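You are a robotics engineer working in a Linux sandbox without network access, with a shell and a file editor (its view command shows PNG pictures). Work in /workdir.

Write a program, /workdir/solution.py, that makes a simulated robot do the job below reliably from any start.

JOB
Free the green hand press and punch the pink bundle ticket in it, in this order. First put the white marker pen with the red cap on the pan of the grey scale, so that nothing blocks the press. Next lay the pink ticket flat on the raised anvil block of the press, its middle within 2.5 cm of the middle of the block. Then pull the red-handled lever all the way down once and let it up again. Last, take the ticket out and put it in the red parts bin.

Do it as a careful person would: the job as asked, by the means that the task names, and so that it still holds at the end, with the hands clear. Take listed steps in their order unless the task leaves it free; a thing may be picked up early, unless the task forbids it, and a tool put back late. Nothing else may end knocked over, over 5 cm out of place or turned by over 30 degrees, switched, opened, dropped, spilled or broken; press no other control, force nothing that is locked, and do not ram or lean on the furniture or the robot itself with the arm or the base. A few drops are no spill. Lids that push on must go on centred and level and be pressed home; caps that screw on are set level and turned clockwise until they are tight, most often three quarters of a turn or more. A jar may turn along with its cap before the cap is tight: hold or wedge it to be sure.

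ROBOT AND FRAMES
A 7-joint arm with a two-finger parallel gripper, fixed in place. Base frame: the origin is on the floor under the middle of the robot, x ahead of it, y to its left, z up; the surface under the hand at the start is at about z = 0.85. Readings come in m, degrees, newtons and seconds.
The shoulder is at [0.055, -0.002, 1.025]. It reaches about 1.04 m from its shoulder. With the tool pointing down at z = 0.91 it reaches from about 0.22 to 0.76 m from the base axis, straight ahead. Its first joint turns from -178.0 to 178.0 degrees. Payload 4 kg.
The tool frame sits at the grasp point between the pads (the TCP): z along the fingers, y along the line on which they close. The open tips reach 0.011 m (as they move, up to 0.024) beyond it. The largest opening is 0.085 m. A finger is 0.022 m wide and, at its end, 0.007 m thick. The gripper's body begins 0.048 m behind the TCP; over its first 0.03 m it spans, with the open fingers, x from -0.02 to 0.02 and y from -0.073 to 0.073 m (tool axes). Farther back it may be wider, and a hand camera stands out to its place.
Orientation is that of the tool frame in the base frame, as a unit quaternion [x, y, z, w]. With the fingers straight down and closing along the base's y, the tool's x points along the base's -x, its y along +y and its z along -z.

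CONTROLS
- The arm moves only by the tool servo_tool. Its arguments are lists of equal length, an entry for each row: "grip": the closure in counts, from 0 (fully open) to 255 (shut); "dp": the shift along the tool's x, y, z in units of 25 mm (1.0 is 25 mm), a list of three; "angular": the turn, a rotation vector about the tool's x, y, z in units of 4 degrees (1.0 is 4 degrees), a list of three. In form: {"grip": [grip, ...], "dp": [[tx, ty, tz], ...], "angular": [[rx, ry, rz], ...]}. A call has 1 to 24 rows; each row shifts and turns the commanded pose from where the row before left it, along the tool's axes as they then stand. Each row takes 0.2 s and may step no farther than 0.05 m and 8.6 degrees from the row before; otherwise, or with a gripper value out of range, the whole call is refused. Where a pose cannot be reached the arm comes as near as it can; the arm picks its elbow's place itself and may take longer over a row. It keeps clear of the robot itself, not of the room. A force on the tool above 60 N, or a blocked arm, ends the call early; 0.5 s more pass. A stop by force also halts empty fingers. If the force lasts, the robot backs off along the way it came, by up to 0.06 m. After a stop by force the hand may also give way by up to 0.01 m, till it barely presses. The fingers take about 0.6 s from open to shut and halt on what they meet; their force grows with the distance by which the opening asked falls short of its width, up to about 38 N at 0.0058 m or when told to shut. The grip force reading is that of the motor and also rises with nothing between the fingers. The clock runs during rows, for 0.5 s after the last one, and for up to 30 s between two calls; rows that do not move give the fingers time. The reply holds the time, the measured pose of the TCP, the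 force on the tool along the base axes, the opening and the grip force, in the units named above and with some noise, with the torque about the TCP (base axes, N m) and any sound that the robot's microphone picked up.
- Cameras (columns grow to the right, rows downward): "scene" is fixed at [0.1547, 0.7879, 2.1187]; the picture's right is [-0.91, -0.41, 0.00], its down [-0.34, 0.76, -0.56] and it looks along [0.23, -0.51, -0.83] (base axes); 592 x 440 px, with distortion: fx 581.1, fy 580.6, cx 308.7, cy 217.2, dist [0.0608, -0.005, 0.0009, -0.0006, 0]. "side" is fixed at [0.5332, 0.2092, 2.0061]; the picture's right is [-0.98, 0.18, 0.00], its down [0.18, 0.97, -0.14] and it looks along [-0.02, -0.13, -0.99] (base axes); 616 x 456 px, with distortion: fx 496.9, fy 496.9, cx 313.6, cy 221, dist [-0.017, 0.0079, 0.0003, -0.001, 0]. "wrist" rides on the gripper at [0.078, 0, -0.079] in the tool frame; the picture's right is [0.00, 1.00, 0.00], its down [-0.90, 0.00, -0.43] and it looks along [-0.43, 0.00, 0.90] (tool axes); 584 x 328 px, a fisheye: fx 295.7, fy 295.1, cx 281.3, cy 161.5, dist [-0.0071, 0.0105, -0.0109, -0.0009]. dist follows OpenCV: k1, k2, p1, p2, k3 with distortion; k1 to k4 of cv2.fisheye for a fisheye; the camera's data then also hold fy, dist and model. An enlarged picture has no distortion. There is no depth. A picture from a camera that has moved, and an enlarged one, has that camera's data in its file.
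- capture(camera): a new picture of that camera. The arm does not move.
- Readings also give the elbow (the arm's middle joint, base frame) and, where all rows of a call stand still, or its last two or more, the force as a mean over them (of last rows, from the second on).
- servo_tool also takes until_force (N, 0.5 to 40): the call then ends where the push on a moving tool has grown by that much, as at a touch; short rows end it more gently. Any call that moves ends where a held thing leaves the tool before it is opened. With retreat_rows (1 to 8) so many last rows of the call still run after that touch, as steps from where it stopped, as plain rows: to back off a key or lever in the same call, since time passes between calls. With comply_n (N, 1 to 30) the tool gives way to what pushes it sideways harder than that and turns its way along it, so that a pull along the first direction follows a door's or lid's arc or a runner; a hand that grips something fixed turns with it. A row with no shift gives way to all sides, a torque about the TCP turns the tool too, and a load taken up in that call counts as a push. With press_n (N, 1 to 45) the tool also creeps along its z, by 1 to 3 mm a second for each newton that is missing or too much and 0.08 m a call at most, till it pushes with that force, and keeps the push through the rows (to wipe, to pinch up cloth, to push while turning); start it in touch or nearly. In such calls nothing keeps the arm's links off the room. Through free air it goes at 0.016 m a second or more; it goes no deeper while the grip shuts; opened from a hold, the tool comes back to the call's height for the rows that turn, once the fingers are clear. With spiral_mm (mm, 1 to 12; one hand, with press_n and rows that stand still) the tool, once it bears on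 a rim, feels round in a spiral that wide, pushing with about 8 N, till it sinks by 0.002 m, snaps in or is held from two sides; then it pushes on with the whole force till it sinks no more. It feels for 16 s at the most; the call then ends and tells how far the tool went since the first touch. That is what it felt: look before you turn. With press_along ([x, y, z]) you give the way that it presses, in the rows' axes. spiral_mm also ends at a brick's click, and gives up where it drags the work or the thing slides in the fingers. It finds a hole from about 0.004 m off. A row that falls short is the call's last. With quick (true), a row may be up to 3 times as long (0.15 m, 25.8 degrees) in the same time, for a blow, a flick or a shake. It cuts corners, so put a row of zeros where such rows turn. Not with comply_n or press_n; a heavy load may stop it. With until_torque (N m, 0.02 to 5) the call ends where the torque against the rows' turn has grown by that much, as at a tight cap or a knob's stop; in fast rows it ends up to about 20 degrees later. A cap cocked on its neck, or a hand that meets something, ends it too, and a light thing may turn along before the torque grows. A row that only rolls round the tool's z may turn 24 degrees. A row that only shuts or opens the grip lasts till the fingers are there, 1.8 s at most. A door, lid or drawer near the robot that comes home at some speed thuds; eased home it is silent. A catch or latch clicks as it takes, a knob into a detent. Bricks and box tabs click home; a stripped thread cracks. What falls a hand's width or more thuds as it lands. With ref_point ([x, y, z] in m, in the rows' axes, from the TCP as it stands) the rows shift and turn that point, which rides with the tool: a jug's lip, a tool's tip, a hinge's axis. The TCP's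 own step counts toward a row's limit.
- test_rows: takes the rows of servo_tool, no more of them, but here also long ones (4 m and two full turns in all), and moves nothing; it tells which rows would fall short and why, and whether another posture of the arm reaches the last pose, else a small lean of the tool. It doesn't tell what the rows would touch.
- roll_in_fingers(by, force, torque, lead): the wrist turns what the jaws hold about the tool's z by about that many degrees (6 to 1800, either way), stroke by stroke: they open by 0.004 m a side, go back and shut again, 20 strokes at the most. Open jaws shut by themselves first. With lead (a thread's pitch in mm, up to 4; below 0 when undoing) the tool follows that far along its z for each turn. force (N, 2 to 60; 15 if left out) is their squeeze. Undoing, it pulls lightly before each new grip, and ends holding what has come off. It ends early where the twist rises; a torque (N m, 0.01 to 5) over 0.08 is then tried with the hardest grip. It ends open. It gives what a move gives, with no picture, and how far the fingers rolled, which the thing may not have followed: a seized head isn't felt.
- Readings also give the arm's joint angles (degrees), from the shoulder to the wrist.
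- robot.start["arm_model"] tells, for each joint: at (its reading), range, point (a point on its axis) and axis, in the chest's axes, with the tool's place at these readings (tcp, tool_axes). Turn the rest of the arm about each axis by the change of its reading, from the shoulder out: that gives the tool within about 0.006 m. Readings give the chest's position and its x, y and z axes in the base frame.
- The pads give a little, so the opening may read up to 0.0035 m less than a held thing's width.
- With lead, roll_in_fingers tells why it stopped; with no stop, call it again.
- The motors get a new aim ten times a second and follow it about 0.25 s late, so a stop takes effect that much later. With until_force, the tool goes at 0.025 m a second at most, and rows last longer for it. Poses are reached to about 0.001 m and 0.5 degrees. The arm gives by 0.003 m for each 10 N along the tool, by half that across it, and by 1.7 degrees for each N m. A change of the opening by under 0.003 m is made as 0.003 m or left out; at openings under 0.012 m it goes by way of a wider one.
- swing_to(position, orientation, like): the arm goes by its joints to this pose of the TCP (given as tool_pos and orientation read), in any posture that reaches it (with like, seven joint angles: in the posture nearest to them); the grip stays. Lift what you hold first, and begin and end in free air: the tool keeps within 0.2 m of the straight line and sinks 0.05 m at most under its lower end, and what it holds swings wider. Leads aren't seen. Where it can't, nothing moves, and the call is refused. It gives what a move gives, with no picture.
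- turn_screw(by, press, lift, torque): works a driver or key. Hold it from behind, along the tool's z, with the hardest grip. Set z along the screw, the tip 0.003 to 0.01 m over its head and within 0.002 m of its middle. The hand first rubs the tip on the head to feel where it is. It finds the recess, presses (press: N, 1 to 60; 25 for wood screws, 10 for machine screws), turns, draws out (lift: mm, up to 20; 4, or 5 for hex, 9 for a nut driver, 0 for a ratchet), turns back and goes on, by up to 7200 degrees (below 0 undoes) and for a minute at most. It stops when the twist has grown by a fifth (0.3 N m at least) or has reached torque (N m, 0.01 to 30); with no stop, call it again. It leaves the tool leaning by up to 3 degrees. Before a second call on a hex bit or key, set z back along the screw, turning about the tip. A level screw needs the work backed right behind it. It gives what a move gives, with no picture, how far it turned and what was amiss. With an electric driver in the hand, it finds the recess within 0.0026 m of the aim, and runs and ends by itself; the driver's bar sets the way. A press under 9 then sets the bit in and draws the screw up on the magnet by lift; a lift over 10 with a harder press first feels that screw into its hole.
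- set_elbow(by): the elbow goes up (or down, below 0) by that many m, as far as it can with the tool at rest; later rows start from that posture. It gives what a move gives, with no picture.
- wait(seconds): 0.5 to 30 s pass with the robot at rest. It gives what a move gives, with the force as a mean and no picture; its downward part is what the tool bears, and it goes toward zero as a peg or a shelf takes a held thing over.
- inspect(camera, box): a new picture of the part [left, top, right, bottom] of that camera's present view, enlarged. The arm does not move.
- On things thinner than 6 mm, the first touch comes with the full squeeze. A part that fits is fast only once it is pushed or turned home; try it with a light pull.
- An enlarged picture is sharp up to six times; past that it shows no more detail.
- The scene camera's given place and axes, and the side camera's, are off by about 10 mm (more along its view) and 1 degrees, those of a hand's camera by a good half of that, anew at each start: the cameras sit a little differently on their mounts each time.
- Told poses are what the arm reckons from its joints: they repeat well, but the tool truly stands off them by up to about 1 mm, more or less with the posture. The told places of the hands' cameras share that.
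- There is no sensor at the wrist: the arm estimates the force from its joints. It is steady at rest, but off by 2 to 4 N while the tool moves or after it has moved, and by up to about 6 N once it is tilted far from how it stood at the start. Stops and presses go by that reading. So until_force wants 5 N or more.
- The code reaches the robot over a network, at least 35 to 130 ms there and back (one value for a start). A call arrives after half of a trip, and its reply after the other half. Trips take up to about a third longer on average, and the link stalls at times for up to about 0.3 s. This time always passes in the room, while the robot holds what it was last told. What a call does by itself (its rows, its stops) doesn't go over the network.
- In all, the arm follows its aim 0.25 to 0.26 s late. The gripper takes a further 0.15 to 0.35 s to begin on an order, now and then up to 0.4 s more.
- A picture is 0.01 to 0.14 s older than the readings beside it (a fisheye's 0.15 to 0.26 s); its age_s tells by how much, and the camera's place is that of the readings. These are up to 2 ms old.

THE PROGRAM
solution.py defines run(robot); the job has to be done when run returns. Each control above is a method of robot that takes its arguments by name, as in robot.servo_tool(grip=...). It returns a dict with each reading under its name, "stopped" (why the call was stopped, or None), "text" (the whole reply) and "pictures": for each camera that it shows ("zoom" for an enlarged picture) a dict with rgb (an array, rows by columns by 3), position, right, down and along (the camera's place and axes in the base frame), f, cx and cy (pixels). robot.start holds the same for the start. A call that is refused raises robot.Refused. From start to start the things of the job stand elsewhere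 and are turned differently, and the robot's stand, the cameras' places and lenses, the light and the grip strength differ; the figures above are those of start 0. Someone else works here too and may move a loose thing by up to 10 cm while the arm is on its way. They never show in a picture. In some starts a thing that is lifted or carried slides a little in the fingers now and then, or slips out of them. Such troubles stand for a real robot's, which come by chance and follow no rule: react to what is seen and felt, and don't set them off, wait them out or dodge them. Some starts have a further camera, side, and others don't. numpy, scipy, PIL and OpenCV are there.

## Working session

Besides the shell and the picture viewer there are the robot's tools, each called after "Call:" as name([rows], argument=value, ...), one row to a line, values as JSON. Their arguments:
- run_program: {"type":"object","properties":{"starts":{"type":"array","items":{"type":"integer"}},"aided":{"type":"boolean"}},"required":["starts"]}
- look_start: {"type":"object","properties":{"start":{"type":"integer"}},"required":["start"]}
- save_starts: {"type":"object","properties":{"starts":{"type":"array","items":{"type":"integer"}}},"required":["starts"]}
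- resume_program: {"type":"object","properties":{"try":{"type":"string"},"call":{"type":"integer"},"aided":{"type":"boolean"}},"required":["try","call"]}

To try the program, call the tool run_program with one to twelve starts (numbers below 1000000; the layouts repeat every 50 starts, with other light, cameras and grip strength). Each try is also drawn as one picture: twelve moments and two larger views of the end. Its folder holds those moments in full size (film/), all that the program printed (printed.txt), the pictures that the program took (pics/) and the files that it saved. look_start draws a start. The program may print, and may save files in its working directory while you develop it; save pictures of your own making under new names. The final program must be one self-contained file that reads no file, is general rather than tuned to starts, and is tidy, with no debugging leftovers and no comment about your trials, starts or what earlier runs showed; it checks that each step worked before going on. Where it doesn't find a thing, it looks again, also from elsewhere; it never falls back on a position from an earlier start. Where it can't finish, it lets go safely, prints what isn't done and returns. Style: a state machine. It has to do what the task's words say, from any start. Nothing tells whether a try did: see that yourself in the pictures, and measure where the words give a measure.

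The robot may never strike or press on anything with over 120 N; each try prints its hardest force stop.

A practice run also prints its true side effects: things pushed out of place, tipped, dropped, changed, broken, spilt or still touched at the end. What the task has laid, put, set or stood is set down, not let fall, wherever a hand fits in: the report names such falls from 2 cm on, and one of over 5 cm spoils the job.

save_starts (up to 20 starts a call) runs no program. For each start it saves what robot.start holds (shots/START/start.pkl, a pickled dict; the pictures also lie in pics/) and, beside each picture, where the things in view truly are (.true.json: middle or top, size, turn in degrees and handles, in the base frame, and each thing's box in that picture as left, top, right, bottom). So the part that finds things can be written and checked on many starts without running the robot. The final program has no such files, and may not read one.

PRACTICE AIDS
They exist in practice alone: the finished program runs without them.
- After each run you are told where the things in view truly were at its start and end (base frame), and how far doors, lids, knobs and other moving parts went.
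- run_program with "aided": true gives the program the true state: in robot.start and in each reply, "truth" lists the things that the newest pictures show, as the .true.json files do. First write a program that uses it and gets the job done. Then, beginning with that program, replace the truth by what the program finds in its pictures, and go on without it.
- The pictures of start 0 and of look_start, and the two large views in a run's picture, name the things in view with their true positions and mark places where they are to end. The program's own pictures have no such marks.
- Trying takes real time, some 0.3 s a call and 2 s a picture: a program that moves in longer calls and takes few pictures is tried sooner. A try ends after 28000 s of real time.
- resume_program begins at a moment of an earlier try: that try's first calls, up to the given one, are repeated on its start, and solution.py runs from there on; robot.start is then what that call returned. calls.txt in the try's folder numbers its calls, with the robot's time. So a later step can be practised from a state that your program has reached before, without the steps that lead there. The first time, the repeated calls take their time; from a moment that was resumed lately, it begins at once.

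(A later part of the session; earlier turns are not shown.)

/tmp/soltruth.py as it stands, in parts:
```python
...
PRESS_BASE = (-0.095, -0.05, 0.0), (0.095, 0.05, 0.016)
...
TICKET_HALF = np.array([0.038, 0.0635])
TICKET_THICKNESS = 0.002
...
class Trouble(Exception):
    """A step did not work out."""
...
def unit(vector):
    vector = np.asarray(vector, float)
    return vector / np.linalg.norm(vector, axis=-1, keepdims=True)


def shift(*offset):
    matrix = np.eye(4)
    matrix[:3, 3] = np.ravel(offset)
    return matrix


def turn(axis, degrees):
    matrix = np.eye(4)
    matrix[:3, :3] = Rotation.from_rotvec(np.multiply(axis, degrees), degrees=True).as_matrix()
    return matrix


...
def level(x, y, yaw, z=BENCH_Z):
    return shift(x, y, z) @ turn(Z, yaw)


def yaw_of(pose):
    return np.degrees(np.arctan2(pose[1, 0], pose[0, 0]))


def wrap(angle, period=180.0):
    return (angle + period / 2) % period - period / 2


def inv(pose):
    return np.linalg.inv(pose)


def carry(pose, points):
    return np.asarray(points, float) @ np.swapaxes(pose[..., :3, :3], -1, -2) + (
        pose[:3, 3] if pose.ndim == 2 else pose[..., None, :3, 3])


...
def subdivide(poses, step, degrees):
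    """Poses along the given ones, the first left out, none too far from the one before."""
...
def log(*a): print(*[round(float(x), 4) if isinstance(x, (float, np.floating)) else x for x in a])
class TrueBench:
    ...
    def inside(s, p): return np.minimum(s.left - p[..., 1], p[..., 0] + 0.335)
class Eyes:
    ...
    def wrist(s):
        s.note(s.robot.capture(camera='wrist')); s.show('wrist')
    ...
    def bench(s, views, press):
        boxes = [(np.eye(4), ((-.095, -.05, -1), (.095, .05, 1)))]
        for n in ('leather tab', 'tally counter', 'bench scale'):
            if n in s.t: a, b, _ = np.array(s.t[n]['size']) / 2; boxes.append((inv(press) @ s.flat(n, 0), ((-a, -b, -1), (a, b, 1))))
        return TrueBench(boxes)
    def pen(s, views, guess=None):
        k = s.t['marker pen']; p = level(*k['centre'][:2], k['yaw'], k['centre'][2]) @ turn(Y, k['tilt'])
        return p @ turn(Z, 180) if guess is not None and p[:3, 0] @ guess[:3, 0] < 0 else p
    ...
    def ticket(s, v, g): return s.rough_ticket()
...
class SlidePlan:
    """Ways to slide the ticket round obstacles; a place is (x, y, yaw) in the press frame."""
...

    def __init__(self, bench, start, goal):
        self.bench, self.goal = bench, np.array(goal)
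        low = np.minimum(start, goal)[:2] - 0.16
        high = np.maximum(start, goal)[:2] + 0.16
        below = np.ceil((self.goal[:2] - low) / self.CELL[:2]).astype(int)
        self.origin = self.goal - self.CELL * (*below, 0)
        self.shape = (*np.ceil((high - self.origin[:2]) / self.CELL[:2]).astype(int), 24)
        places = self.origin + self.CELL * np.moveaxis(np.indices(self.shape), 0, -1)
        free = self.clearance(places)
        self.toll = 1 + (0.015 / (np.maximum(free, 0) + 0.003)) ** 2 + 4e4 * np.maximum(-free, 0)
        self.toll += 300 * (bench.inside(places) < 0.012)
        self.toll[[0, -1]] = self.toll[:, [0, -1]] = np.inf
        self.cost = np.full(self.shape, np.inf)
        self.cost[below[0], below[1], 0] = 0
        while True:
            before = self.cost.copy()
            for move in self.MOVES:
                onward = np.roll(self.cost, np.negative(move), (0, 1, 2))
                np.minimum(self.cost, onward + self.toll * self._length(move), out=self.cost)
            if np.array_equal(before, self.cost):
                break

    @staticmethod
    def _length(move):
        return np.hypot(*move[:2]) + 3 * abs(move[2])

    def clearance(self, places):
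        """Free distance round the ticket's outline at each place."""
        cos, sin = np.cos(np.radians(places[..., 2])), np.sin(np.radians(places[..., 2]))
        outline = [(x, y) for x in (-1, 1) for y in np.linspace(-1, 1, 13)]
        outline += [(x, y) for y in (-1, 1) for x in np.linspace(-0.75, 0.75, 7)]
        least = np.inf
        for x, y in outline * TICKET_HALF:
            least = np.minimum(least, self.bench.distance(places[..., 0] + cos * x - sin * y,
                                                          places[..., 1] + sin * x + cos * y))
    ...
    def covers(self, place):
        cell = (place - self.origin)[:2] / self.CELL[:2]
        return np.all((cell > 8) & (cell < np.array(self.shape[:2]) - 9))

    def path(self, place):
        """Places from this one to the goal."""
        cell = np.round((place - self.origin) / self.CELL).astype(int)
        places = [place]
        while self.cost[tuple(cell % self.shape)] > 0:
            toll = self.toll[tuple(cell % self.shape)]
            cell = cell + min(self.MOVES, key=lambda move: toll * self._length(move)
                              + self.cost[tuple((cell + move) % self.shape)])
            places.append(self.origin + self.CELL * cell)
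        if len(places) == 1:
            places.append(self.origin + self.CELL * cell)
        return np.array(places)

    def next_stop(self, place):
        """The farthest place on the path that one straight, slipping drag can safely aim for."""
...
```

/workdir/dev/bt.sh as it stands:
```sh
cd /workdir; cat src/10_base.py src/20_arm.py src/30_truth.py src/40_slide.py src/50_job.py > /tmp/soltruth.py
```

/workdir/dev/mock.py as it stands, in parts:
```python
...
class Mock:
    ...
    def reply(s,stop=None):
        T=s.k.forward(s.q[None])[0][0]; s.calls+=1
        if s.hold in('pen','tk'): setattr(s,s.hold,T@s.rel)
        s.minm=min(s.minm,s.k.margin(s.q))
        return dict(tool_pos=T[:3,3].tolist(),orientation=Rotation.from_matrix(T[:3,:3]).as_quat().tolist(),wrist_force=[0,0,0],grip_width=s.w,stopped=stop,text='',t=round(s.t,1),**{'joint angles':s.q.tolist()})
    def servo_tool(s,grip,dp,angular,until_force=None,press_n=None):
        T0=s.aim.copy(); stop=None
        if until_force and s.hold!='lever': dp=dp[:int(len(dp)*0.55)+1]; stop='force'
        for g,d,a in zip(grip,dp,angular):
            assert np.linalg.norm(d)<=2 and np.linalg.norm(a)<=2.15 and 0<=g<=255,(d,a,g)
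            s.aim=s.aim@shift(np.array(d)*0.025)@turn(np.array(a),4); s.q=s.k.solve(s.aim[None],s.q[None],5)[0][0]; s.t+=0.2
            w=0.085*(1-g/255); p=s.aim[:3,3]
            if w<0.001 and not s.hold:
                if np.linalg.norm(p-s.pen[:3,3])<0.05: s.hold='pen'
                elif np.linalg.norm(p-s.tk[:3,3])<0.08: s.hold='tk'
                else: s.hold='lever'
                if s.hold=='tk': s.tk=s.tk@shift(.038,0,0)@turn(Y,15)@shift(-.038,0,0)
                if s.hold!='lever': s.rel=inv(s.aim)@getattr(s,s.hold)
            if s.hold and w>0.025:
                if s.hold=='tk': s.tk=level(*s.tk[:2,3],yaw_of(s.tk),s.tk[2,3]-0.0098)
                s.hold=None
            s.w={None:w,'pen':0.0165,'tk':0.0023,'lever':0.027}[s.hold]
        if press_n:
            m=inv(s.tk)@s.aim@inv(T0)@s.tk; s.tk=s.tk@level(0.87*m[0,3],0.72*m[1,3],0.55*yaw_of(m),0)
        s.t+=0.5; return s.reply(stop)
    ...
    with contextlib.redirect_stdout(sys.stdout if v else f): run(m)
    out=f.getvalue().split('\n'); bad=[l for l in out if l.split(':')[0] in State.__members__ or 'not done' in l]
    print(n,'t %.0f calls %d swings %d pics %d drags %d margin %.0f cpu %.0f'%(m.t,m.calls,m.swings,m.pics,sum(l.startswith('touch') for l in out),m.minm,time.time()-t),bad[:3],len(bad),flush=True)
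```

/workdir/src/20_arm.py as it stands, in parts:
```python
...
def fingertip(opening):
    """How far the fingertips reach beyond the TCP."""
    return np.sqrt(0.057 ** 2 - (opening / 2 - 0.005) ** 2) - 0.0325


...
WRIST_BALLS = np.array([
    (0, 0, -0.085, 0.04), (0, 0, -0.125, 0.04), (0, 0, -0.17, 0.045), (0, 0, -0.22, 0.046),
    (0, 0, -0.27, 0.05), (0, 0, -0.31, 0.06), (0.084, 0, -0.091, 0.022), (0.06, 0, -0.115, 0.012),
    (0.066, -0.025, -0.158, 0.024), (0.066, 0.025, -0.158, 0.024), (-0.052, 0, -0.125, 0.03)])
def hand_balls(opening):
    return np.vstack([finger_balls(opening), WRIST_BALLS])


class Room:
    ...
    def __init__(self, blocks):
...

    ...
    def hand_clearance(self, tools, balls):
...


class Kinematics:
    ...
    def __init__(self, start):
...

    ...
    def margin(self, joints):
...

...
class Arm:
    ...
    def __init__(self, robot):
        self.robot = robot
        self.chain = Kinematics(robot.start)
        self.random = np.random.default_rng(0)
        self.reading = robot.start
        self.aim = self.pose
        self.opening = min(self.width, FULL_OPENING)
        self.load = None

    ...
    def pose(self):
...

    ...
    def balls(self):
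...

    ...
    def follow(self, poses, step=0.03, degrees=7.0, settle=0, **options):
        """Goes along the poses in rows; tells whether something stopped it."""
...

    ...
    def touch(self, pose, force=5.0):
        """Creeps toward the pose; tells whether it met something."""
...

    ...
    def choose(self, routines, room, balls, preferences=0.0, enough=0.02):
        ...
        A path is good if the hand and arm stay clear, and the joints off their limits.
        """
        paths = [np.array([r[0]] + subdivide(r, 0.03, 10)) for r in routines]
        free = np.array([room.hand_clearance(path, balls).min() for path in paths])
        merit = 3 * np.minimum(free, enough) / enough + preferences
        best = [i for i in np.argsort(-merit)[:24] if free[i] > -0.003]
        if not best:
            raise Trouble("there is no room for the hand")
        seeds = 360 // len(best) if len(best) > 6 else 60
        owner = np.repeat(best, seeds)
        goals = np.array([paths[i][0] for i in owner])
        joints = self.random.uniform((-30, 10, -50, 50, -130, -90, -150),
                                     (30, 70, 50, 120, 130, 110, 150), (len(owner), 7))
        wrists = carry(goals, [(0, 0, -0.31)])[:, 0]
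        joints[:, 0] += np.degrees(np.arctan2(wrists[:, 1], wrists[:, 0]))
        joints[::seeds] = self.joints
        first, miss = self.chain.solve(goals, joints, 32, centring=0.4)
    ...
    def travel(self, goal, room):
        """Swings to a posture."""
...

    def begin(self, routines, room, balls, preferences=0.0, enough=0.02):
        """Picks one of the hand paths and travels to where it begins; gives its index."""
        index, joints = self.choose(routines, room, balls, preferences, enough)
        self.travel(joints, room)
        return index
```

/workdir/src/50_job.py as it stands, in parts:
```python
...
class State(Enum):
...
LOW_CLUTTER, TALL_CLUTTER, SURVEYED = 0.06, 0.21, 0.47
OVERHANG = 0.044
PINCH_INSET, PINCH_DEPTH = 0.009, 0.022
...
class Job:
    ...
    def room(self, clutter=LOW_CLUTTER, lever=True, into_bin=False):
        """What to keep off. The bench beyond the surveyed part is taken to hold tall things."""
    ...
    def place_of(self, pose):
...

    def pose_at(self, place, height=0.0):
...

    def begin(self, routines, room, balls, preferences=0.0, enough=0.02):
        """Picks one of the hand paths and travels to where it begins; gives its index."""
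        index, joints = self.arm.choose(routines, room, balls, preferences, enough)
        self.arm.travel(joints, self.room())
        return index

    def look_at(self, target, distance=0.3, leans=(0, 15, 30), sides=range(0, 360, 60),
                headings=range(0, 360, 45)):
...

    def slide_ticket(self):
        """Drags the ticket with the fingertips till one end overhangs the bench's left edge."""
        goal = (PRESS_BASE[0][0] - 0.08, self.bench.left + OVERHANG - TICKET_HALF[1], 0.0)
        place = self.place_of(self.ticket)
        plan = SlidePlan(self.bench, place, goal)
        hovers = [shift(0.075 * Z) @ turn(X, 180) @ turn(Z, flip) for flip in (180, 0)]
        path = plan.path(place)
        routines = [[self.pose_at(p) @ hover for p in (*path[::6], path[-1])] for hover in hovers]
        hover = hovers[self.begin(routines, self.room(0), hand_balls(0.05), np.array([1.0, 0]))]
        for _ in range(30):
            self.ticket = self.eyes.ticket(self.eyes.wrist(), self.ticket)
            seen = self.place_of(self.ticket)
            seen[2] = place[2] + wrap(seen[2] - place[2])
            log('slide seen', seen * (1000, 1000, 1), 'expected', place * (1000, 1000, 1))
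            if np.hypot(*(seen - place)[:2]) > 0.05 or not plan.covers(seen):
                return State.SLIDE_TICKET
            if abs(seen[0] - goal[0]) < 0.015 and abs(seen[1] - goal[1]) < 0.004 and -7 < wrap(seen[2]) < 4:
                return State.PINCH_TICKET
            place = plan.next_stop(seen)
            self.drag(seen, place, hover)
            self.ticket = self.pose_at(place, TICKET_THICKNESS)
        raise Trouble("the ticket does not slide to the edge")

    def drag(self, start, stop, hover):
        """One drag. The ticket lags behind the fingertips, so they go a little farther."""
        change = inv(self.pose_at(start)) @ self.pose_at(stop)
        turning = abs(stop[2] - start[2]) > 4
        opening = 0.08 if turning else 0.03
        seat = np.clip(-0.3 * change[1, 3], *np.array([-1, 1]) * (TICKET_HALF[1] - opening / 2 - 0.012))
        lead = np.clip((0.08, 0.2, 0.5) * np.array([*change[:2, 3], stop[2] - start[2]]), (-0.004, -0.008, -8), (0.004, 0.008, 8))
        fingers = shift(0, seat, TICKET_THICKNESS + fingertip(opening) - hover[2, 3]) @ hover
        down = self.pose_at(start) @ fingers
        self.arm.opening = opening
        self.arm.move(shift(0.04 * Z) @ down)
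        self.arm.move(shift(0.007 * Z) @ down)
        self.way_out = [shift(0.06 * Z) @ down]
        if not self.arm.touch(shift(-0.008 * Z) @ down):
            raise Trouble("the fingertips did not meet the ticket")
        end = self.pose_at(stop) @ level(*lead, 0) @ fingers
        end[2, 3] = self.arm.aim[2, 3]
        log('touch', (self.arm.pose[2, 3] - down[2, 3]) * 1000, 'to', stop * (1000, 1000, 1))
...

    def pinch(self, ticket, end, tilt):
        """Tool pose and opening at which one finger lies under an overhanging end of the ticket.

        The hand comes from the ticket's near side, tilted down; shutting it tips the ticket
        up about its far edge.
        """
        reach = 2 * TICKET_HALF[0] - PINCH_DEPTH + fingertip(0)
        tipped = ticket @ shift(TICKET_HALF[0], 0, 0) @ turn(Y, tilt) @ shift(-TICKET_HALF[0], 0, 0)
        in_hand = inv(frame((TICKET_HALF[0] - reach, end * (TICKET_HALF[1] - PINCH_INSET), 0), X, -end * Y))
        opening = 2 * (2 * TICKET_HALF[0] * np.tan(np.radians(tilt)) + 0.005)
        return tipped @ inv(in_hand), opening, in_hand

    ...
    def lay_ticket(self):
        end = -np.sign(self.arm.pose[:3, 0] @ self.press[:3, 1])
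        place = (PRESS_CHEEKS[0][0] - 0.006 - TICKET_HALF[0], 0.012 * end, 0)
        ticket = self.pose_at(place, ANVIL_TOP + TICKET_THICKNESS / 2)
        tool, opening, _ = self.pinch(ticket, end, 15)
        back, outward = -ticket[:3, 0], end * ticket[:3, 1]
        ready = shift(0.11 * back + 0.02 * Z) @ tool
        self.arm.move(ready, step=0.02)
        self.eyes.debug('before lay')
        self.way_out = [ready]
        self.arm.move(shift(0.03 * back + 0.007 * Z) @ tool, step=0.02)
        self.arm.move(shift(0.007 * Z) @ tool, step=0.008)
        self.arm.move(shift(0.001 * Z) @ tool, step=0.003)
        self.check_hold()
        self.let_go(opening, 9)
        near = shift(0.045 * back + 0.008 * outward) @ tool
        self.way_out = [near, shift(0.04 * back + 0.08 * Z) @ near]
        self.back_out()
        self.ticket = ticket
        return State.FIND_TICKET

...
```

```bash
cd /workdir; python3 - <<'E'
p='/workdir/src/50_job.py'; s=open(p).read()
a=s.index("    def slide_ticket(self):"); b=s.index("    def pinch(self, ticket")
s=s[:a]+'''    def slide_ticket(self):
        """Drags the ticket with the fingertips till one end overhangs the bench's left edge."""
        goal = (PRESS_BASE[0][0] - 0.08, self.bench.left + OVERHANG - TICKET_HALF[1], 0.0)
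        place = self.place_of(self.ticket)
        plan = SlidePlan(self.bench, place, goal, carry(inv(self.press), self.arm.shoulder))
        path = plan.path(place)
        routines = [[self.over(self.pose_at(p, 0.05), flip) for p in (*path[::6], path[-1])]
                    for flip in (180, 0)]
        flip = (180, 0)[self.begin(routines, self.room(0), hand_balls(0.05), np.array([1.0, 0]))]
        for _ in range(30):
            self.ticket = self.eyes.ticket(self.eyes.wrist(), self.ticket)
            seen = self.place_of(self.ticket)
            seen[2] = place[2] + wrap(seen[2] - place[2])
            log('slide seen', seen * (1000, 1000, 1), 'expected', place * (1000, 1000, 1))
            if np.hypot(*(seen - place)[:2]) > 0.06 or not plan.covers(seen):
                return State.SLIDE_TICKET
            if abs(seen[0] - goal[0]) < 0.015 and abs(seen[1] - goal[1]) < 0.004 and -7 < wrap(seen[2]) < 4:
                return State.PINCH_TICKET
            place = plan.next_stop(seen)
            self.drag(seen, place, flip)
            self.ticket = self.pose_at(place, TICKET_THICKNESS)
        raise Trouble("the ticket does not slide to the edge")

    def over(self, spot, flip, opening=0.0):
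        """Tool pose with the fingertips on a level spot; shut fingers lean in to reach far."""
        outward = (spot[:3, 3] - self.arm.shoulder) * (1, 1, 0)
        lean = np.clip(190 * (np.linalg.norm(outward) - UPRIGHT_REACH), 0, 30) * (opening == 0)
        tool = spot @ turn(X, 180) @ turn(Z, flip)
        tool[:3, :3] = turn(np.cross(unit(outward), Z), lean)[:3, :3] @ tool[:3, :3]
        return tool @ shift(-fingertip(opening) * Z)

    def drag(self, start, stop, flip):
        """One drag: by shut fingers, or by wide open ones if the ticket has to turn.

        The ticket lags behind the fingertips, so they begin behind its middle and go a little farther.
        """
        change = (inv(self.pose_at(start)) @ self.pose_at(stop))[:2, 3]
        spin = stop[2] - start[2]
        opening = 0.08 if abs(spin) > 3.5 else 0.0
        seat = np.clip(-0.25 * change, *np.outer((-1, 1), TICKET_HALF - (0.018, opening / 2 + 0.014)))
        if not opening and self.bench.inside(stop) < 0.04:
            seat[1] = min(seat[1], -0.015 * np.cos(np.radians(stop[2])))
        lead = np.clip((0.08, 0.2, 0.5) * np.array([*change, spin]), (-0.004, -0.008, -8), (0.004, 0.008, 8))
        seat = shift(*seat, TICKET_THICKNESS)
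        down = self.over(self.pose_at(start) @ seat, flip, opening)
        end = self.over(self.pose_at(stop) @ level(*lead, 0) @ seat, flip, opening)
        self.arm.opening = opening
        self.arm.move(shift(0.04 * Z) @ down)
        self.arm.move(shift(0.009 * Z) @ down, step=0.012)
        self.way_out = [shift(0.06 * Z) @ down]
        if not self.arm.touch(shift(-0.008 * Z) @ down):
            raise Trouble("the fingertips did not meet the ticket")
        log('touch', (self.arm.pose[2, 3] - down[2, 3]) * 1000, 'to', stop * (1000, 1000, 1))
        end[2, 3] += self.arm.aim[2, 3] - down[2, 3]
        self.arm.follow([end], step=0.005 if opening else 0.008, degrees=3, settle=3,
                        press_n=8, press_along=(-down[2, :3]).tolist())
        self.arm.aim = self.arm.pose
        self.way_out = []
        self.arm.move(shift(0.03 * Z) @ self.arm.pose, slack=0.02)
        self.arm.move(self.over(self.pose_at(stop, 0.05), flip), slack=0.02)

'''+s[b:]
s=s.replace("OVERHANG = 0.044","UPRIGHT_REACH = 0.62\nOVERHANG = 0.044")
s=s.replace("""        self.arm.travel(joints, self.room())
        return index

    def look_at""","""        first, now = routines[index][0], self.arm.pose
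        way = np.array(subdivide([now, first], 0.02, 7))
        free = room.hand_clearance(way, self.arm.balls())
        if len(way) < 10 and np.abs(joints - self.arm.joints).max() < 25 and free.min() > min(0.03, *free[[0, -1]]) - 0.002:
            self.arm.move(first)
        else:
            self.arm.travel(joints, self.room())
        return index

    def look_at""")
s=s.replace("""        self.arm.move(ready, step=0.02)
        self.eyes.debug""","""        self.begin([[ready, shift(0.007 * Z) @ tool]], self.room(0), WRIST_BALLS)
        self.eyes.debug""")
open(p,'w').write(s)
p='/workdir/src/40_slide.py'; s=open(p).read()
s=s.replace("def __init__(self, bench, start, goal):","def __init__(self, bench, start, goal, shoulder):")
s=s.replace("""        self.toll[[0, -1]] = self.toll[:, [0, -1]] = np.inf
""","""        self.toll[[0, -1]] = self.toll[:, [0, -1]] = np.inf
        far = np.linalg.norm(places[..., :2] - shoulder[:2], axis=-1) > UPRIGHT_REACH + 0.03
        self.tolls = {move: self.toll * (3 + 60 * far if move[2] else np.hypot(*move[:2]))
                      for move in self.MOVES}
""")
s=s.replace("""        self.toll = 1 +""","""        toll = 1 +""").replace("self.toll += ","toll += ").replace("self.toll[[0, -1]] = self.toll[:, [0, -1]]","toll[[0, -1]] = toll[:, [0, -1]]").replace("self.toll * (3","toll * (3")
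s=s.replace("onward + self.toll * self._length(move)","onward + self.tolls[move]")
s=s.replace("""    @staticmethod
    def _length(move):
        return np.hypot(*move[:2]) + 3 * abs(move[2])

""","")
s=s.replace("""            toll = self.toll[tuple(cell % self.shape)]
            cell = cell + min(self.MOVES, key=lambda move: toll * self._length(move)
""","""            cell = cell + min(self.MOVES, key=lambda move: self.tolls[move][tuple(cell % self.shape)]
""")
open(p,'w').write(s)
p='/workdir/src/20_arm.py'; s=open(p).read()
s=s.replace("seeds = 360 // len(best) if len(best) > 6 else 60","seeds = max(20, 300 // len(best))")
s=s.replace("""        self.random = np.random.default_rng(0)
""","""        self.shoulder = self.chain.points[1]
        self.random = np.random.default_rng(0)
""")
a=s.index("    def begin(self, routines"); s=s[:a].rstrip()+"\n\n\n"
open(p,'w').write(s)
p='/workdir/dev/mock.py'; s=open(p).read()
s=s.replace("press_n=None):","press_n=None,press_along=None):")
s=s.replace("if w<0.001 and not s.hold:","if w<0.001 and not s.hold and not np.any(dp):").replace("if np.linalg.norm(p-s.pen[:3,3])<0.05: s.hold='pen'","if s.w<0.001: pass\n                elif np.linalg.norm(p-s.pen[:3,3])<0.05: s.hold='pen'").replace("if s.hold!='lever': s.rel","if s.hold in('pen','tk'): s.rel")
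s=s.replace("m=inv(s.tk)@s.aim@inv(T0)@s.tk; s.tk=s.tk@level(0.87*m[0,3],0.72*m[1,3],0.55*yaw_of(m),0)","m=inv(s.tk)@s.aim@inv(T0)@s.tk; d=s.tk[:3,:3].T@(carry(s.aim,0.024*Z)-carry(T0,0.024*Z)); s.tk=s.tk@level(0.87*d[0],0.72*d[1],0.55*yaw_of(m)*(s.w>0.01),0)")
s=s.replace("s.minm=min(s.minm,s.k.margin(s.q))","s.minm=min(s.minm,s.k.margin(s.q))\n        if s.k.margin(s.q)<4: print('LOWMARGIN',np.round(s.q))")
s=s.replace("or 'not done' in l]","or 'not done' in l or 'LOWM' in l]")
open(p,'w').write(s)
E
sh dev/bt.sh; export OMP_NUM_THREADS=1 OPENBLAS_NUM_THREADS=1; (python3 dev/mock.py $(seq 0 2 38) > /tmp/m0.txt 2>&1 &  python3 dev/mock.py $(seq 1 2 39) > /tmp/m1.txt 2>&1; wait); sort -n /tmp/m0.txt /tmp/m1.txt | cut -c1-220; cp /tmp/soltruth.py solution.py
```

```text
0 t 118 calls 85 swings 13 pics 27 drags 0 margin 19 cpu 4 ['PICK_PEN: the fingers did not get the pen', 'PICK_PEN: the fingers did not get the pen', 'PICK_PEN: the fingers did not get the pen'] 13
1 t 426 calls 201 swings 90 pics 36 drags 3 margin 7 cpu 18 ['PINCH_TICKET: the fingers did not get the ticket', 'PINCH_TICKET: the fingers did not get the ticket', 'PINCH_TICKET: the fingers did not get the ticket'] 6
2 t 127 calls 87 swings 15 pics 27 drags 0 margin 15 cpu 4 ['PICK_PEN: the fingers did not get the pen', 'PICK_PEN: the fingers did not get the pen', 'PICK_PEN: the fingers did not get the pen'] 13
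3 t 122 calls 85 swings 13 pics 27 drags 0 margin 18 cpu 4 ['PICK_PEN: the fingers did not get the pen', 'PICK_PEN: the fingers did not get the pen', 'PICK_PEN: the fingers did not get the pen'] 13
4 t 131 calls 89 swings 17 pics 27 drags 0 margin 19 cpu 4 ['PICK_PEN: the fingers did not get the pen', 'PICK_PEN: the fingers did not get the pen', 'PICK_PEN: the fingers did not get the pen'] 13
5 t 129 calls 88 swings 16 pics 27 drags 0 margin 2 cpu 4 ['LOWMARGIN [  -6.    0.    1.   91.    0.   89. -173.]', 'PICK_PEN: the fingers did not get the pen', 'PICK_PEN: the fingers did not get the pen'] 14
6 t 115 calls 84 swings 12 pics 27 drags 0 margin 13 cpu 4 ['PICK_PEN: the fingers did not get the pen', 'PICK_PEN: the fingers did not get the pen', 'PICK_PEN: the fingers did not get the pen'] 13
7 t 121 calls 86 swings 14 pics 27 drags 0 margin 19 cpu 4 ['PICK_PEN: the fingers did not get the pen', 'PICK_PEN: the fingers did not get the pen', 'PICK_PEN: the fingers did not get the pen'] 13
8 t 401 calls 211 swings 76 pics 46 drags 3 margin 8 cpu 24 ['PINCH_TICKET: the fingers did not get the ticket', 'PINCH_TICKET: the fingers did not get the ticket', 'PINCH_TICKET: the fingers did not get the ticket'] 13
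9 t 120 calls 85 swings 13 pics 27 drags 0 margin 17 cpu 4 ['PICK_PEN: the fingers did not get the pen', 'PICK_PEN: the fingers did not get the pen', 'PICK_PEN: the fingers did not get the pen'] 13
10 t 122 calls 85 swings 13 pics 27 drags 0 margin 18 cpu 4 ['PICK_PEN: the fingers did not get the pen', 'PICK_PEN: the fingers did not get the pen', 'PICK_PEN: the fingers did not get the pen'] 13
11 t 128 calls 87 swings 15 pics 27 drags 0 margin 13 cpu 4 ['PICK_PEN: the fingers did not get the pen', 'PICK_PEN: the fingers did not get the pen', 'PICK_PEN: the fingers did not get the pen'] 13
12 t 123 calls 86 swings 14 pics 27 drags 0 margin 17 cpu 4 ['PICK_PEN: the fingers did not get the pen', 'PICK_PEN: the fingers did not get the pen', 'PICK_PEN: the fingers did not get the pen'] 13
13 t 130 calls 88 swings 16 pics 27 drags 0 margin 18 cpu 4 ['PICK_PEN: the fingers did not get the pen', 'PICK_PEN: the fingers did not get the pen', 'PICK_PEN: the fingers did not get the pen'] 13
14 t 122 calls 85 swings 13 pics 27 drags 0 margin 18 cpu 4 ['PICK_PEN: the fingers did not get the pen', 'PICK_PEN: the fingers did not get the pen', 'PICK_PEN: the fingers did not get the pen'] 13
15 t 401 calls 212 swings 75 pics 47 drags 3 margin 14 cpu 34 ['PICK_PEN: the fingers did not get the pen', 'PINCH_TICKET: the fingers did not get the ticket', 'PINCH_TICKET: the fingers did not get the ticket'] 14
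16 t 118 calls 85 swings 13 pics 27 drags 0 margin 24 cpu 4 ['PICK_PEN: the fingers did not get the pen', 'PICK_PEN: the fingers did not get the pen', 'PICK_PEN: the fingers did not get the pen'] 13
17 t 122 calls 85 swings 13 pics 27 drags 0 margin 18 cpu 4 ['PICK_PEN: the fingers did not get the pen', 'PICK_PEN: the fingers did not get the pen', 'PICK_PEN: the fingers did not get the pen'] 13
18 t 129 calls 88 swings 16 pics 27 drags 0 margin 0 cpu 4 ['LOWMARGIN [  -6.   -0.   -1.   91.   -0.   89. -175.]', 'PICK_PEN: the fingers did not get the pen', 'PICK_PEN: the fingers did not get the pen'] 14
19 t 127 calls 87 swings 15 pics 27 drags 0 margin 11 cpu 4 ['PICK_PEN: the fingers did not get the pen', 'PICK_PEN: the fingers did not get the pen', 'PICK_PEN: the fingers did not get the pen'] 13
20 t 590 calls 295 swings 115 pics 54 drags 11 margin 3 cpu 35 ['LOWMARGIN [  31.   11.    1.  142.   60.   34. -128.]', 'LOWMARGIN [  31.   11.    1.  142.   60.   34. -128.]', 'PINCH_TICKET: the fingers did not get the
21 t 132 calls 88 swings 16 pics 27 drags 0 margin 4 cpu 5 ['PICK_PEN: the fingers did not get the pen', 'PICK_PEN: the fingers did not get the pen', 'PICK_PEN: the fingers did not get the pen'] 13
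22 t 527 calls 238 swings 131 pics 35 drags 2 margin 1 cpu 17 ['LOWMARGIN [  -7.    0.   -1.   91.    0.   89. -174.]', 'PINCH_TICKET: the fingers did not get the ticket', "PULL_LEVER: the fingers did not get the lever's
23 t 130 calls 89 swings 17 pics 27 drags 0 margin 17 cpu 4 ['PICK_PEN: the fingers did not get the pen', 'PICK_PEN: the fingers did not get the pen', 'PICK_PEN: the fingers did not get the pen'] 13
24 t 117 calls 85 swings 13 pics 27 drags 0 margin 18 cpu 4 ['PICK_PEN: the fingers did not get the pen', 'PICK_PEN: the fingers did not get the pen', 'PICK_PEN: the fingers did not get the pen'] 13
25 t 113 calls 82 swings 10 pics 27 drags 0 margin 23 cpu 4 ['PICK_PEN: the fingers did not get the pen', 'PICK_PEN: the fingers did not get the pen', 'PICK_PEN: the fingers did not get the pen'] 13
26 t 122 calls 85 swings 13 pics 27 drags 0 margin 18 cpu 4 ['PICK_PEN: the fingers did not get the pen', 'PICK_PEN: the fingers did not get the pen', 'PICK_PEN: the fingers did not get the pen'] 13
27 t 431 calls 224 swings 87 pics 44 drags 4 margin 17 cpu 27 ['PINCH_TICKET: the fingers did not get the ticket', 'PINCH_TICKET: the fingers did not get the ticket', 'PINCH_TICKET: the fingers did not get the ticket'] 1
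28 t 122 calls 87 swings 15 pics 27 drags 0 margin 18 cpu 4 ['PICK_PEN: the fingers did not get the pen', 'PICK_PEN: the fingers did not get the pen', 'PICK_PEN: the fingers did not get the pen'] 13
29 t 126 calls 86 swings 14 pics 27 drags 0 margin 12 cpu 4 ['PICK_PEN: the fingers did not get the pen', 'PICK_PEN: the fingers did not get the pen', 'PICK_PEN: the fingers did not get the pen'] 13
30 t 132 calls 88 swings 16 pics 27 drags 0 margin 3 cpu 5 ['LOWMARGIN [  -7.   -0.    2.   91.    0.   89. -172.]', 'PICK_PEN: the fingers did not get the pen', 'PICK_PEN: the fingers did not get the pen'] 14
31 t 122 calls 85 swings 13 pics 27 drags 0 margin 18 cpu 4 ['PICK_PEN: the fingers did not get the pen', 'PICK_PEN: the fingers did not get the pen', 'PICK_PEN: the fingers did not get the pen'] 13
32 t 118 calls 85 swings 13 pics 27 drags 0 margin 18 cpu 4 ['PICK_PEN: the fingers did not get the pen', 'PICK_PEN: the fingers did not get the pen', 'PICK_PEN: the fingers did not get the pen'] 13
33 t 118 calls 85 swings 13 pics 27 drags 0 margin 16 cpu 4 ['PICK_PEN: the fingers did not get the pen', 'PICK_PEN: the fingers did not get the pen', 'PICK_PEN: the fingers did not get the pen'] 13
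34 t 118 calls 85 swings 13 pics 27 drags 0 margin 18 cpu 4 ['PICK_PEN: the fingers did not get the pen', 'PICK_PEN: the fingers did not get the pen', 'PICK_PEN: the fingers did not get the pen'] 13
35 t 118 calls 86 swings 14 pics 27 drags 0 margin 13 cpu 4 ['PICK_PEN: the fingers did not get the pen', 'PICK_PEN: the fingers did not get the pen', 'PICK_PEN: the fingers did not get the pen'] 13
36 t 127 calls 87 swings 15 pics 27 drags 0 margin 12 cpu 4 ['PICK_PEN: the fingers did not get the pen', 'PICK_PEN: the fingers did not get the pen', 'PICK_PEN: the fingers did not get the pen'] 13
37 t 132 calls 89 swings 17 pics 27 drags 0 margin 8 cpu 4 ['PICK_PEN: the fingers did not get the pen', 'PICK_PEN: the fingers did not get the pen', 'PICK_PEN: the fingers did not get the pen'] 13
38 t 127 calls 87 swings 15 pics 27 drags 0 margin 15 cpu 5 ['PICK_PEN: the fingers did not get the pen', 'PICK_PEN: the fingers did not get the pen', 'PICK_PEN: the fingers did not get the pen'] 13
39 t 119 calls 85 swings 13 pics 27 drags 0 margin 13 cpu 4 ['PICK_PEN: the fingers did not get the pen', 'PICK_PEN: the fingers did not get the pen', 'PICK_PEN: the fingers did not get the pen'] 13
```

```bash
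cd /workdir; sed -i 's/not np.any(dp)/np.abs(dp).max()<1e-6/; s/if s.k.margin(s.q)<4: print/if s.k.margin(s.q)<4 and s.calls>1: print/' dev/mock.py
cat > dev/allmock.sh <<'E'
cd /workdir; sh dev/bt.sh; export OMP_NUM_THREADS=1 OPENBLAS_NUM_THREADS=1; (python3 dev/mock.py $(seq 0 2 38) > /tmp/m0.txt 2>&1 &  python3 dev/mock.py $(seq 1 2 39) > /tmp/m1.txt 2>&1; wait); sort -n /tmp/m0.txt /tmp/m1.txt | grep -v '\[\] 0' | cut -c1-200 | head -12; cat /tmp/m0.txt /tmp/m1.txt | awk '{t+=$3;c+=$5;s+=$7;p+=$9;n++} END {print n,t/n,c/n,s/n,p/n}'
E
sh dev/allmock.sh; cp /tmp/soltruth.py solution.py
```

```text
18 t 239 calls 108 swings 49 pics 20 drags 2 margin 0 cpu 8 ['LOWMARGIN [  32.   11.    1.  142.   60.   34. -128.]', 'LOWMARGIN [  32.   11.    1.  142.   60.   34. -128.]'] 2
20 t 312 calls 166 swings 53 pics 29 drags 11 margin 3 cpu 10 ['LOWMARGIN [  31.   11.    1.  142.   60.   34. -128.]', 'LOWMARGIN [  31.   11.    1.  142.   60.   34. -128.]'] 2
39 t 233 calls 109 swings 50 pics 20 drags 2 margin 3 cpu 8 ['LOWMARGIN [  31.   11.    1.  142.   60.   34. -128.]', 'LOWMARGIN [  31.   11.    1.  142.   60.   34. -128.]'] 2
40 246.175 117.1 47.825 21.775
```

Call:
run_program(starts=[4,16], aided=true)

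```text
start 4: the program ran to its end; ended at 805 s after 417 calls; force stops 0; side effects: none; picture: runs/011_start4/film.png
truly, at the start (base frame, m): marker pen middle [0.523, 0.429, 0.907], turned 1.0 degrees; bench scale pan top [0.394, 0.07, 0.868], turned -90.0 degrees; bundle ticket middle [0.461, 0.288, 0.851], turned 90.0 degrees; snap press anvil top [0.541, 0.43, 0.89], turned -90.0 degrees; snap press lever middle [0.532, 0.43, 1.046], turned to -55.0 degrees (shut -55.0, open 0.0); packed bin middle [0.613, 0.02, 0.912], turned 90.0 degrees; bench scale tare button middle [0.29, 0.015, 0.869], slid to -0.0 (shut 0.0, open 0.002); bench scale middle [0.376, 0.07, 0.859], turned -90.0 degrees; sealer arm middle [0.556, -0.236, 0.985], turned to -16.0 degrees (shut -16.0, open 0.0); poly bag middle [0.349, -0.19, 0.85], its own corners [[0.276, -0.14, 0.85], [0.276, -0.24, 0.851], [0.416, -0.24, 0.85], [0.416, -0.14, 0.85]], 100% lying open; zero key middle [0.562, 0.206, 0.897], slid to -0.0 (shut 0.0, open 0.005); leather tab middle [0.376, 0.27, 0.852], turned -90.0 degrees; count key middle [0.562, 0.249, 0.897], slid to -0.0 (shut 0.0, open 0.005); tally counter middle [0.556, 0.23, 0.871], turned -90.0 degrees; bag sealer middle [0.556, -0.27, 0.9], turned -90.0 degrees; poly bag middle [0.349, -0.315, 0.85], its own corners [[0.276, -0.265, 0.85], [0.276, -0.365, 0.851], [0.416, -0.365, 0.85], [0.416, -0.265, 0.85]], 100% lying open
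truly, at the end (base frame, m): marker pen middle [0.393, 0.068, 0.878], turned -46.0 degrees; bench scale pan top [0.394, 0.07, 0.868], turned -90.0 degrees; bundle ticket middle [0.52, 0.44, 0.891], turned 89.0 degrees; snap press anvil top [0.541, 0.43, 0.89], turned -90.0 degrees; snap press lever middle [0.532, 0.43, 1.046], turned to -55.0 degrees (shut -55.0, open 0.0); packed bin middle [0.613, 0.02, 0.912], turned 90.0 degrees; count key middle [0.562, 0.249, 0.897], slid to -0.0 (shut 0.0, open 0.005); zero key middle [0.562, 0.206, 0.897], slid to -0.0 (shut 0.0, open 0.005); tally counter middle [0.556, 0.23, 0.871], turned -90.0 degrees; leather tab middle [0.376, 0.27, 0.852], turned -90.0 degrees; parts scoop middle [0.736, 0.21, 0.871], turned -90.0 degrees; bench scale middle [0.376, 0.07, 0.859], turned -90.0 degrees
truly, parts that move: snap press lever turns from -55 (shut) to 0 (open) degrees: -55 at the start, -55 to -1.1 on the way, -55 at the end; bench scale tare button slides from 0 (shut) to 2 (open) mm: -0 at the start, -0 to -0 on the way, -0 at the end; sealer arm turns from -16 (shut) to 0 (open) degrees: -16 at the start, -16 to -16 on the way, -16 at the end; zero key slides from 0 (shut) to 5 (open) mm: -0 at the start, -0 to -0 on the way, -0 at the end; count key slides from 0 (shut) to 5 (open) mm: -0 at the start, -0 to -0 on the way, -0 at the end
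got
lever 53.6601 [2.6 1.4 8.8] stopped in row 5: the force on the tool changed by as much as was asked; the commanded pose now lies on the row's line, as far along as the tool got ose now lies on the row's line, as far along as the tool got
lever 53.6883 [2.6 2.6 9.1] stopped in row 5: the force on the tool changed by as much as was asked; the commanded pose now lies on the row's line, as far along as the tool got ose now lies on the row's line, as far along as the tool got
lever 53.6827 [ 4.   0.  10.6] stopped in row 5: the force on the tool changed by as much as was asked; the commanded pose now lies on the row's line, as far along as the tool got ose now lies on the row's line, as far along as the tool got
  TRUE lever down t 749.6 w 0.0272 q [  25   50    4  132 -112   95   79] pen [-148 -362   28] -46/36 | ticket [-21  10  41] 89/0 | lever -1.2 | bin [  72 -410   62] 90/0 | tab [-165 -160    2] -90/0 | scale [-165 -360    9] -90/0
STATE FIND_TICKET
  TRUE wrist t 768.6 w 0.0851 q [47 22 -4 90  8 45 94] pen [-148 -362   28] -46/36 | ticket [-21  10  41] 89/0 | bin [  72 -410   62] 90/0 | tab [-165 -160    2] -90/0 | scale [-165 -360    9] -90/0
on anvil 0.0112
STATE PULL_LEVER
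lever 48.4469 [ 5.4  3.2 10.4] : [[1.0, 0.0, 0.0], [0.0, 1.0, 0.0001], [0.0, -0.0001, 1.0]]
lever 53.7794 [2.4 1.2 9.8] stopped in row 13: the force on the tool changed by as much as was asked; the commanded pose now lies on the row's line, as far along as the tool got ose now lies on the row's line, as far along as the tool got
lever 53.7794 [2.4 0.  9.8] stopped in row 5: the force on the tool changed by as much as was asked; the commanded pose now lies on the row's line, as far along as the tool got ose now lies on the row's line, as far along as the tool got
lever 53.7738 [ 2.1  1.9 10.5] stopped in row 4: the force on the tool changed by as much as was asked; the commanded pose now lies on the row's line, as far along as the tool got ose now lies on the row's line, as far along as the tool got
lever 53.8021 [ 3.   1.8 10.2] stopped in row 5: the force on the tool changed by as much as was asked; the commanded pose now lies on the row's line, as far along as the tool got ose now lies on the row's line, as far along as the tool got
  TRUE lever down t 796.2 w 0.0272 q [ 21  51  -1 132  68 -91  80] pen [-148 -362   28] -46/36 | ticket [-21  10  41] 89/0 | lever -1.1 | bin [  72 -410   62] 90/0 | tab [-165 -160    2] -90/0 | scale [-165 -360    9] -90/0
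STATE GIVE_UP
not done

start 16: the program ran to its end; ended at 728 s after 351 calls; force stops 0; side effects: none; picture: runs/011_start16/film.png
truly, at the start (base frame, m): marker pen middle [0.579, -0.523, 0.907], turned -89.0 degrees; bench scale pan top [0.22, -0.394, 0.868], turned 180.0 degrees; bundle ticket middle [0.65, -0.351, 0.851], turned 0.0 degrees; snap press anvil top [0.58, -0.541, 0.89], turned 180.0 degrees; snap press lever middle [0.58, -0.532, 1.046], turned to -55.0 degrees (shut -55.0, open 0.0); packed bin middle [0.029, -0.73, 0.912], turned 84.0 degrees
truly, at the end (base frame, m): marker pen middle [0.22, -0.392, 0.878], turned -136.0 degrees; bench scale pan top [0.22, -0.394, 0.868], turned -180.0 degrees; bundle ticket middle [0.592, -0.52, 0.891], turned -1.0 degrees; snap press anvil top [0.58, -0.541, 0.89], turned 180.0 degrees; snap press lever middle [0.58, -0.532, 1.046], turned to -55.0 degrees (shut -55.0, open 0.0); packed bin middle [0.029, -0.73, 0.912], turned 84.0 degrees; count key middle [0.399, -0.562, 0.897], slid to -0.0 (shut 0.0, open 0.005); zero key middle [0.356, -0.562, 0.897], slid to -0.0 (shut 0.0, open 0.005); tally counter middle [0.38, -0.556, 0.871], turned 180.0 degrees; leather tab middle [0.42, -0.376, 0.852], turned -180.0 degrees; parts scoop middle [0.36, -0.736, 0.871], turned 180.0 degrees; bench scale middle [0.22, -0.376, 0.859], turned -180.0 degrees; top left drawer unit drawer middle [0.349, -0.463, 0.729], slid to 0.0 (shut 0.0, open 0.475)
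truly, parts that move: snap press lever turns from -55 (shut) to 0 (open) degrees: -55 at the start, -55 to -2 on the way, -55 at the end; count key slides from 0 (shut) to 5 (open) mm: -0 at the start, -0 to -0 on the way, -0 at the end; zero key slides from 0 (shut) to 5 (open) mm: -0 at the start, -0 to -0 on the way, -0 at the end; top left drawer unit drawer slides from 0 (shut) to 475 (open) mm: 0 at the start, 0 to 0 on the way, 0 at the end; bench scale tare button slides from 0 (shut) to 2 (open) mm: -0 at the start, -0 to -0 on the way, -0 at the end; second left drawer unit drawer slides from 0 (shut) to 475 (open) mm: 0 at the start, 0 to 0 on the way, 0 at the end; sealer arm turns from -16 (shut) to 0 (open) degrees: -16 at the start, -16 to -16 on the way, -16 at the end
455 [ 1.9 -2.9 16.3] stopped in row 6: the force on the tool changed by as much as was asked; the commanded pose now lies on the row's line, as far along as the tool got ose now lies on the row's line, as far along as the tool got
lever 52.7003 [ 2.4 -2.4 14.8] stopped in row 7: the force on the tool changed by as much as was asked; the commanded pose now lies on the row's line, as far along as the tool got ose now lies on the row's line, as far along as the tool got
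lever 52.7063 [ 4.  -3.3 14.2] stopped in row 6: the force on the tool changed by as much as was asked; the commanded pose now lies on the row's line, as far along as the tool got ose now lies on the row's line, as far along as the tool got
  TRUE lever down t 665.9 w 0.0279 q [-59  52   0 114  60 -85  66] pen [-149 -360   28] -46/36 | ticket [-21  12  41] 89/0 | lever -2.2 | bin [ 189 -551   62] 174/0 | tab [-165 -160    2] -90/0 | scale [-165 -360    9] -90/0
STATE FIND_TICKET
  TRUE wrist t 688.7 w 0.0851 q [-39  36   0  65   6  55  95] pen [-149 -360   28] -46/36 | ticket [-21  12  41] 89/0 | bin [ 189 -551   62] 174/0 | tab [-165 -160    2] -90/0 | scale [-165 -360    9] -90/0
on anvil 0.013
STATE PULL_LEVER
lever 47.9006 [ 6.7 -7.  15.9] , 0.0, 0.0001], [0.0, 1.0, 0.0001], [-0.0001, -0.0001, 1.0]]
lever 52.8826 [ 3.1 -4.8 13.6] stopped in row 14: the force on the tool changed by as much as was asked; the commanded pose now lies on the row's line, as far along as the tool got ose now lies on the row's line, as far along as the tool got
lever 52.9279 [ 3.7 -3.5 14.1] stopped in row 6: the force on the tool changed by as much as was asked; the commanded pose now lies on the row's line, as far along as the tool got ose now lies on the row's line, as far along as the tool got
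lever 52.8886 [ 3.4 -3.9 15.2] stopped in row 6: the force on the tool changed by as much as was asked; the commanded pose now lies on the row's line, as far along as the tool got ose now lies on the row's line, as far along as the tool got
lever 52.9338 [ 3.5 -5.5 13.4] stopped in row 6: the force on the tool changed by as much as was asked; the commanded pose now lies on the row's line, as far along as the tool got ose now lies on the row's line, as far along as the tool got
  TRUE lever down t 719.1 w 0.0279 q [-59  52   0 115  60 -85  66] pen [-149 -360   28] -46/36 | ticket [-21  12  41] 89/0 | lever -2.0 | bin [ 189 -551   62] 174/0 | tab [-165 -160    2] -90/0 | scale [-165 -360    9] -90/0
STATE GIVE_UP
not done
```

```bash
cd /workdir; head -62 runs/011_start4/printed.txt | sed 's/| bin.*//; s/pen \[-148 -362   28\] -46.36 |//' | cut -c1-170; grep -n "thud\|heard" runs/011_start4/*.txt | head
```

```text
STATE SURVEY
  TRUE wrist t 19.1 w 0.0851 q [59 20  0 80  5 65 98] pen [-18  -1  57] 1/13 | ticket [ -80 -142    1] 90/0 
  TRUE wrist t 35.2 w 0.0851 q [  32   27    2   65   -1   89 -120] pen [-18  -1  57] 1/13 | ticket [ -80 -142    1] 90/0 
  TRUE wrist t 39.4 w 0.0851 q [  82   -4    3  121   45   61 -139] pen [-18  -1  57] 1/13 | ticket [ -80 -142    1] 90/0 
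STATE PICK_PEN
  TRUE wrist t 47.4 w 0.0451 q [ 31  18 -11 105  -9  26 -44] pen [-18  -1  57] 1/13 | ticket [ -80 -142    1] 90/0 
STATE PLACE_PEN
  TRUE wrist t 57.7 w 0.0166 q [ 18 -18  -2 119  10  55 -25] pen [-135 -362  218] 0/30 hand [36.1  1.  34.5] | ticket [ -80 -142    1] 90/0 
  TRUE wrist t 64.9 w 0.0166 q [  47    6   -2  123   36   59 -114] pen [-148 -361  118] -45/30 hand [35.5  1.6 34.9] | ticket [ -80 -142    1] 90/0 
pen down at 0.0046
STATE CHECK_PEN
  TRUE wrist t 71.9 w 0.0368 q [  46    5   -2  123   36   59 -113]  ticket [ -80 -142    1] 90/0 
STATE FIND_TICKET
  TRUE wrist t 91.2 w 0.0851 q [ 39  21  -2  91   4  65 138]  ticket [ -80 -142    1] 90/0 
STATE SLIDE_TICKET
  TRUE wrist t 97.8 w 0.0851 q [ 12  37 -39  86  25  65 124]  ticket [ -80 -142    1] 90/0 
slide seen [ -80. -142.    0.] expected [ -80. -142.    0.]
touch 0.5111 to [ -90.  -139.5   22.5]
  TRUE wrist t 108.1 w 0.0803 q [ 10  38 -46  88  29  66 142]  ticket [ -85 -139    1] 106/0 
slide seen [ -85. -139.   16.] expected [ -90.  -139.5   22.5]
touch 0.6111 to [ -95.  -134.5   30. ]
  TRUE wrist t 117.3 w 0.0803 q [  9  39 -48  88  30  67 147]  ticket [ -91 -134    1] 118/0 
slide seen [ -91. -134.   28.] expected [ -95.  -134.5   30. ]
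touch 0.5111 to [-100.  -119.5   37.5]
  TRUE wrist t 125.8 w 0.0803 q [ 10  40 -50  87  32  68 152]  ticket [ -97 -122    1] 130/0 
slide seen [ -97. -122.   40.] expected [-100.  -119.5   37.5]
touch 0.7111 to [-125.   -84.5   45. ]
  TRUE wrist t 135.9 w 0.0803 q [ 15  42 -52  86  34  69 153]  ticket [-125  -86    1] 136/0 
slide seen [-125.  -86.   46.] expected [-125.   -84.5   45. ]
touch 0.0197 to [-185.   -29.5   45. ]
  TRUE wrist t 146.4 w 0.0 q [ 24  42 -51  85  33  69 144]  ticket [-184  -28    1] 135/0 hand [-2.4  0.8 73.9] 
slide seen [-184.  -28.   45.] expected [-185.   -29.5   45. ]
touch 1.2111 to [-190.   -19.5   22.5]
  TRUE wrist t 156.8 w 0.08 q [ 29  40 -45  85  30  67 124]  ticket [-190  -21    1] 115/0 
slide seen [-190.  -21.   25.] expected [-190.   -19.5   22.5]
touch 0.8111 to [-190.    -9.5    7.5]
  TRUE wrist t 166.2 w 0.08 q [ 32  40 -41  83  27  68 111]  ticket [-192  -11    1] 98/0 
slide seen [-192.  -11.    8.] expected [-190.    -9.5    7.5]
touch 0.8111 to [-190.    35.5    0. ]
  TRUE wrist t 176.0 w 0.08 q [ 38  43 -38  74  27  71 103]  ticket [-188   36    1] 87/0 
slide seen [-188.   36.   -3.] expected [-190.    35.5    0. ]
touch -0.0803 to [-175.   100.5    0. ]
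  TRUE wrist t 186.0 w 0.0 q [ 45  52 -36  57  28  79 105]  ticket [-174  105    1] 91/0 hand [-1.   4.5 72.8] 
slide seen [-174.  105.    1.] expected [-175.   100.5    0. ]
touch 0.0197 to [-175.   100.5    0. ]
  TRUE wrist t 194.7 w 0.0 q [ 45  51 -36  57  28  79 104]  ticket [-175  103    1] 90/0 hand [-0.1  3.  73.9] 
slide seen [-175.  103.    0.] expected [-175.   100.5    0. ]
STATE PINCH_TICKET
pinch force [ 2.2 -0.2  0.5]
STATE LAY_TICKET
  TRUE before lay t 220.8 w 0.0026 q [ 72  57 -27  95 -85 -95 -58]  ticket [-128   10   71] 88/15 hand [56.2 -0.9 44. ] 
STATE FIND_TICKET
  TRUE wrist t 243.8 w 0.0851 q [50 21  1 90  5 45 96]  ticket [-21  10  41] 89/0 
on anvil 0.0112
STATE PULL_LEVER
lever 48.6848 [ 4.9  1.6 11.5] : [[1.0, 0.0, 0.0], [0.0, 1.0, 0.0001], [0.0, -0.0001, 1.0]]
lever 53.7281 [ 4.   0.5 10.6] stopped in row 13: the force on the tool changed by as much as was asked; the commanded pose now lies on the row's line, as far along as th
lever 53.8017 [ 3.3  0.3 11.3] stopped in row 5: the force on the tool changed by as much as was asked; the commanded pose now lies on the row's line, as far along as the
lever 53.8244 [3.3 1.7 9.8] stopped in row 5: the force on the tool changed by as much as was asked; the commanded pose now lies on the row's line, as far along as the to
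lever 53.8526 [ 5.5  1.4 11.7] stopped in row 5: the force on the tool changed by as much as was asked; the commanded pose now lies on the row's line, as far along as the
  TRUE lever down t 276.4 w 0.0272 q [ 19  51  -4 132  69 -89  81]  ticket [-21  10  41] 89/0 | lever -1.1 
STATE FIND_TICKET
```

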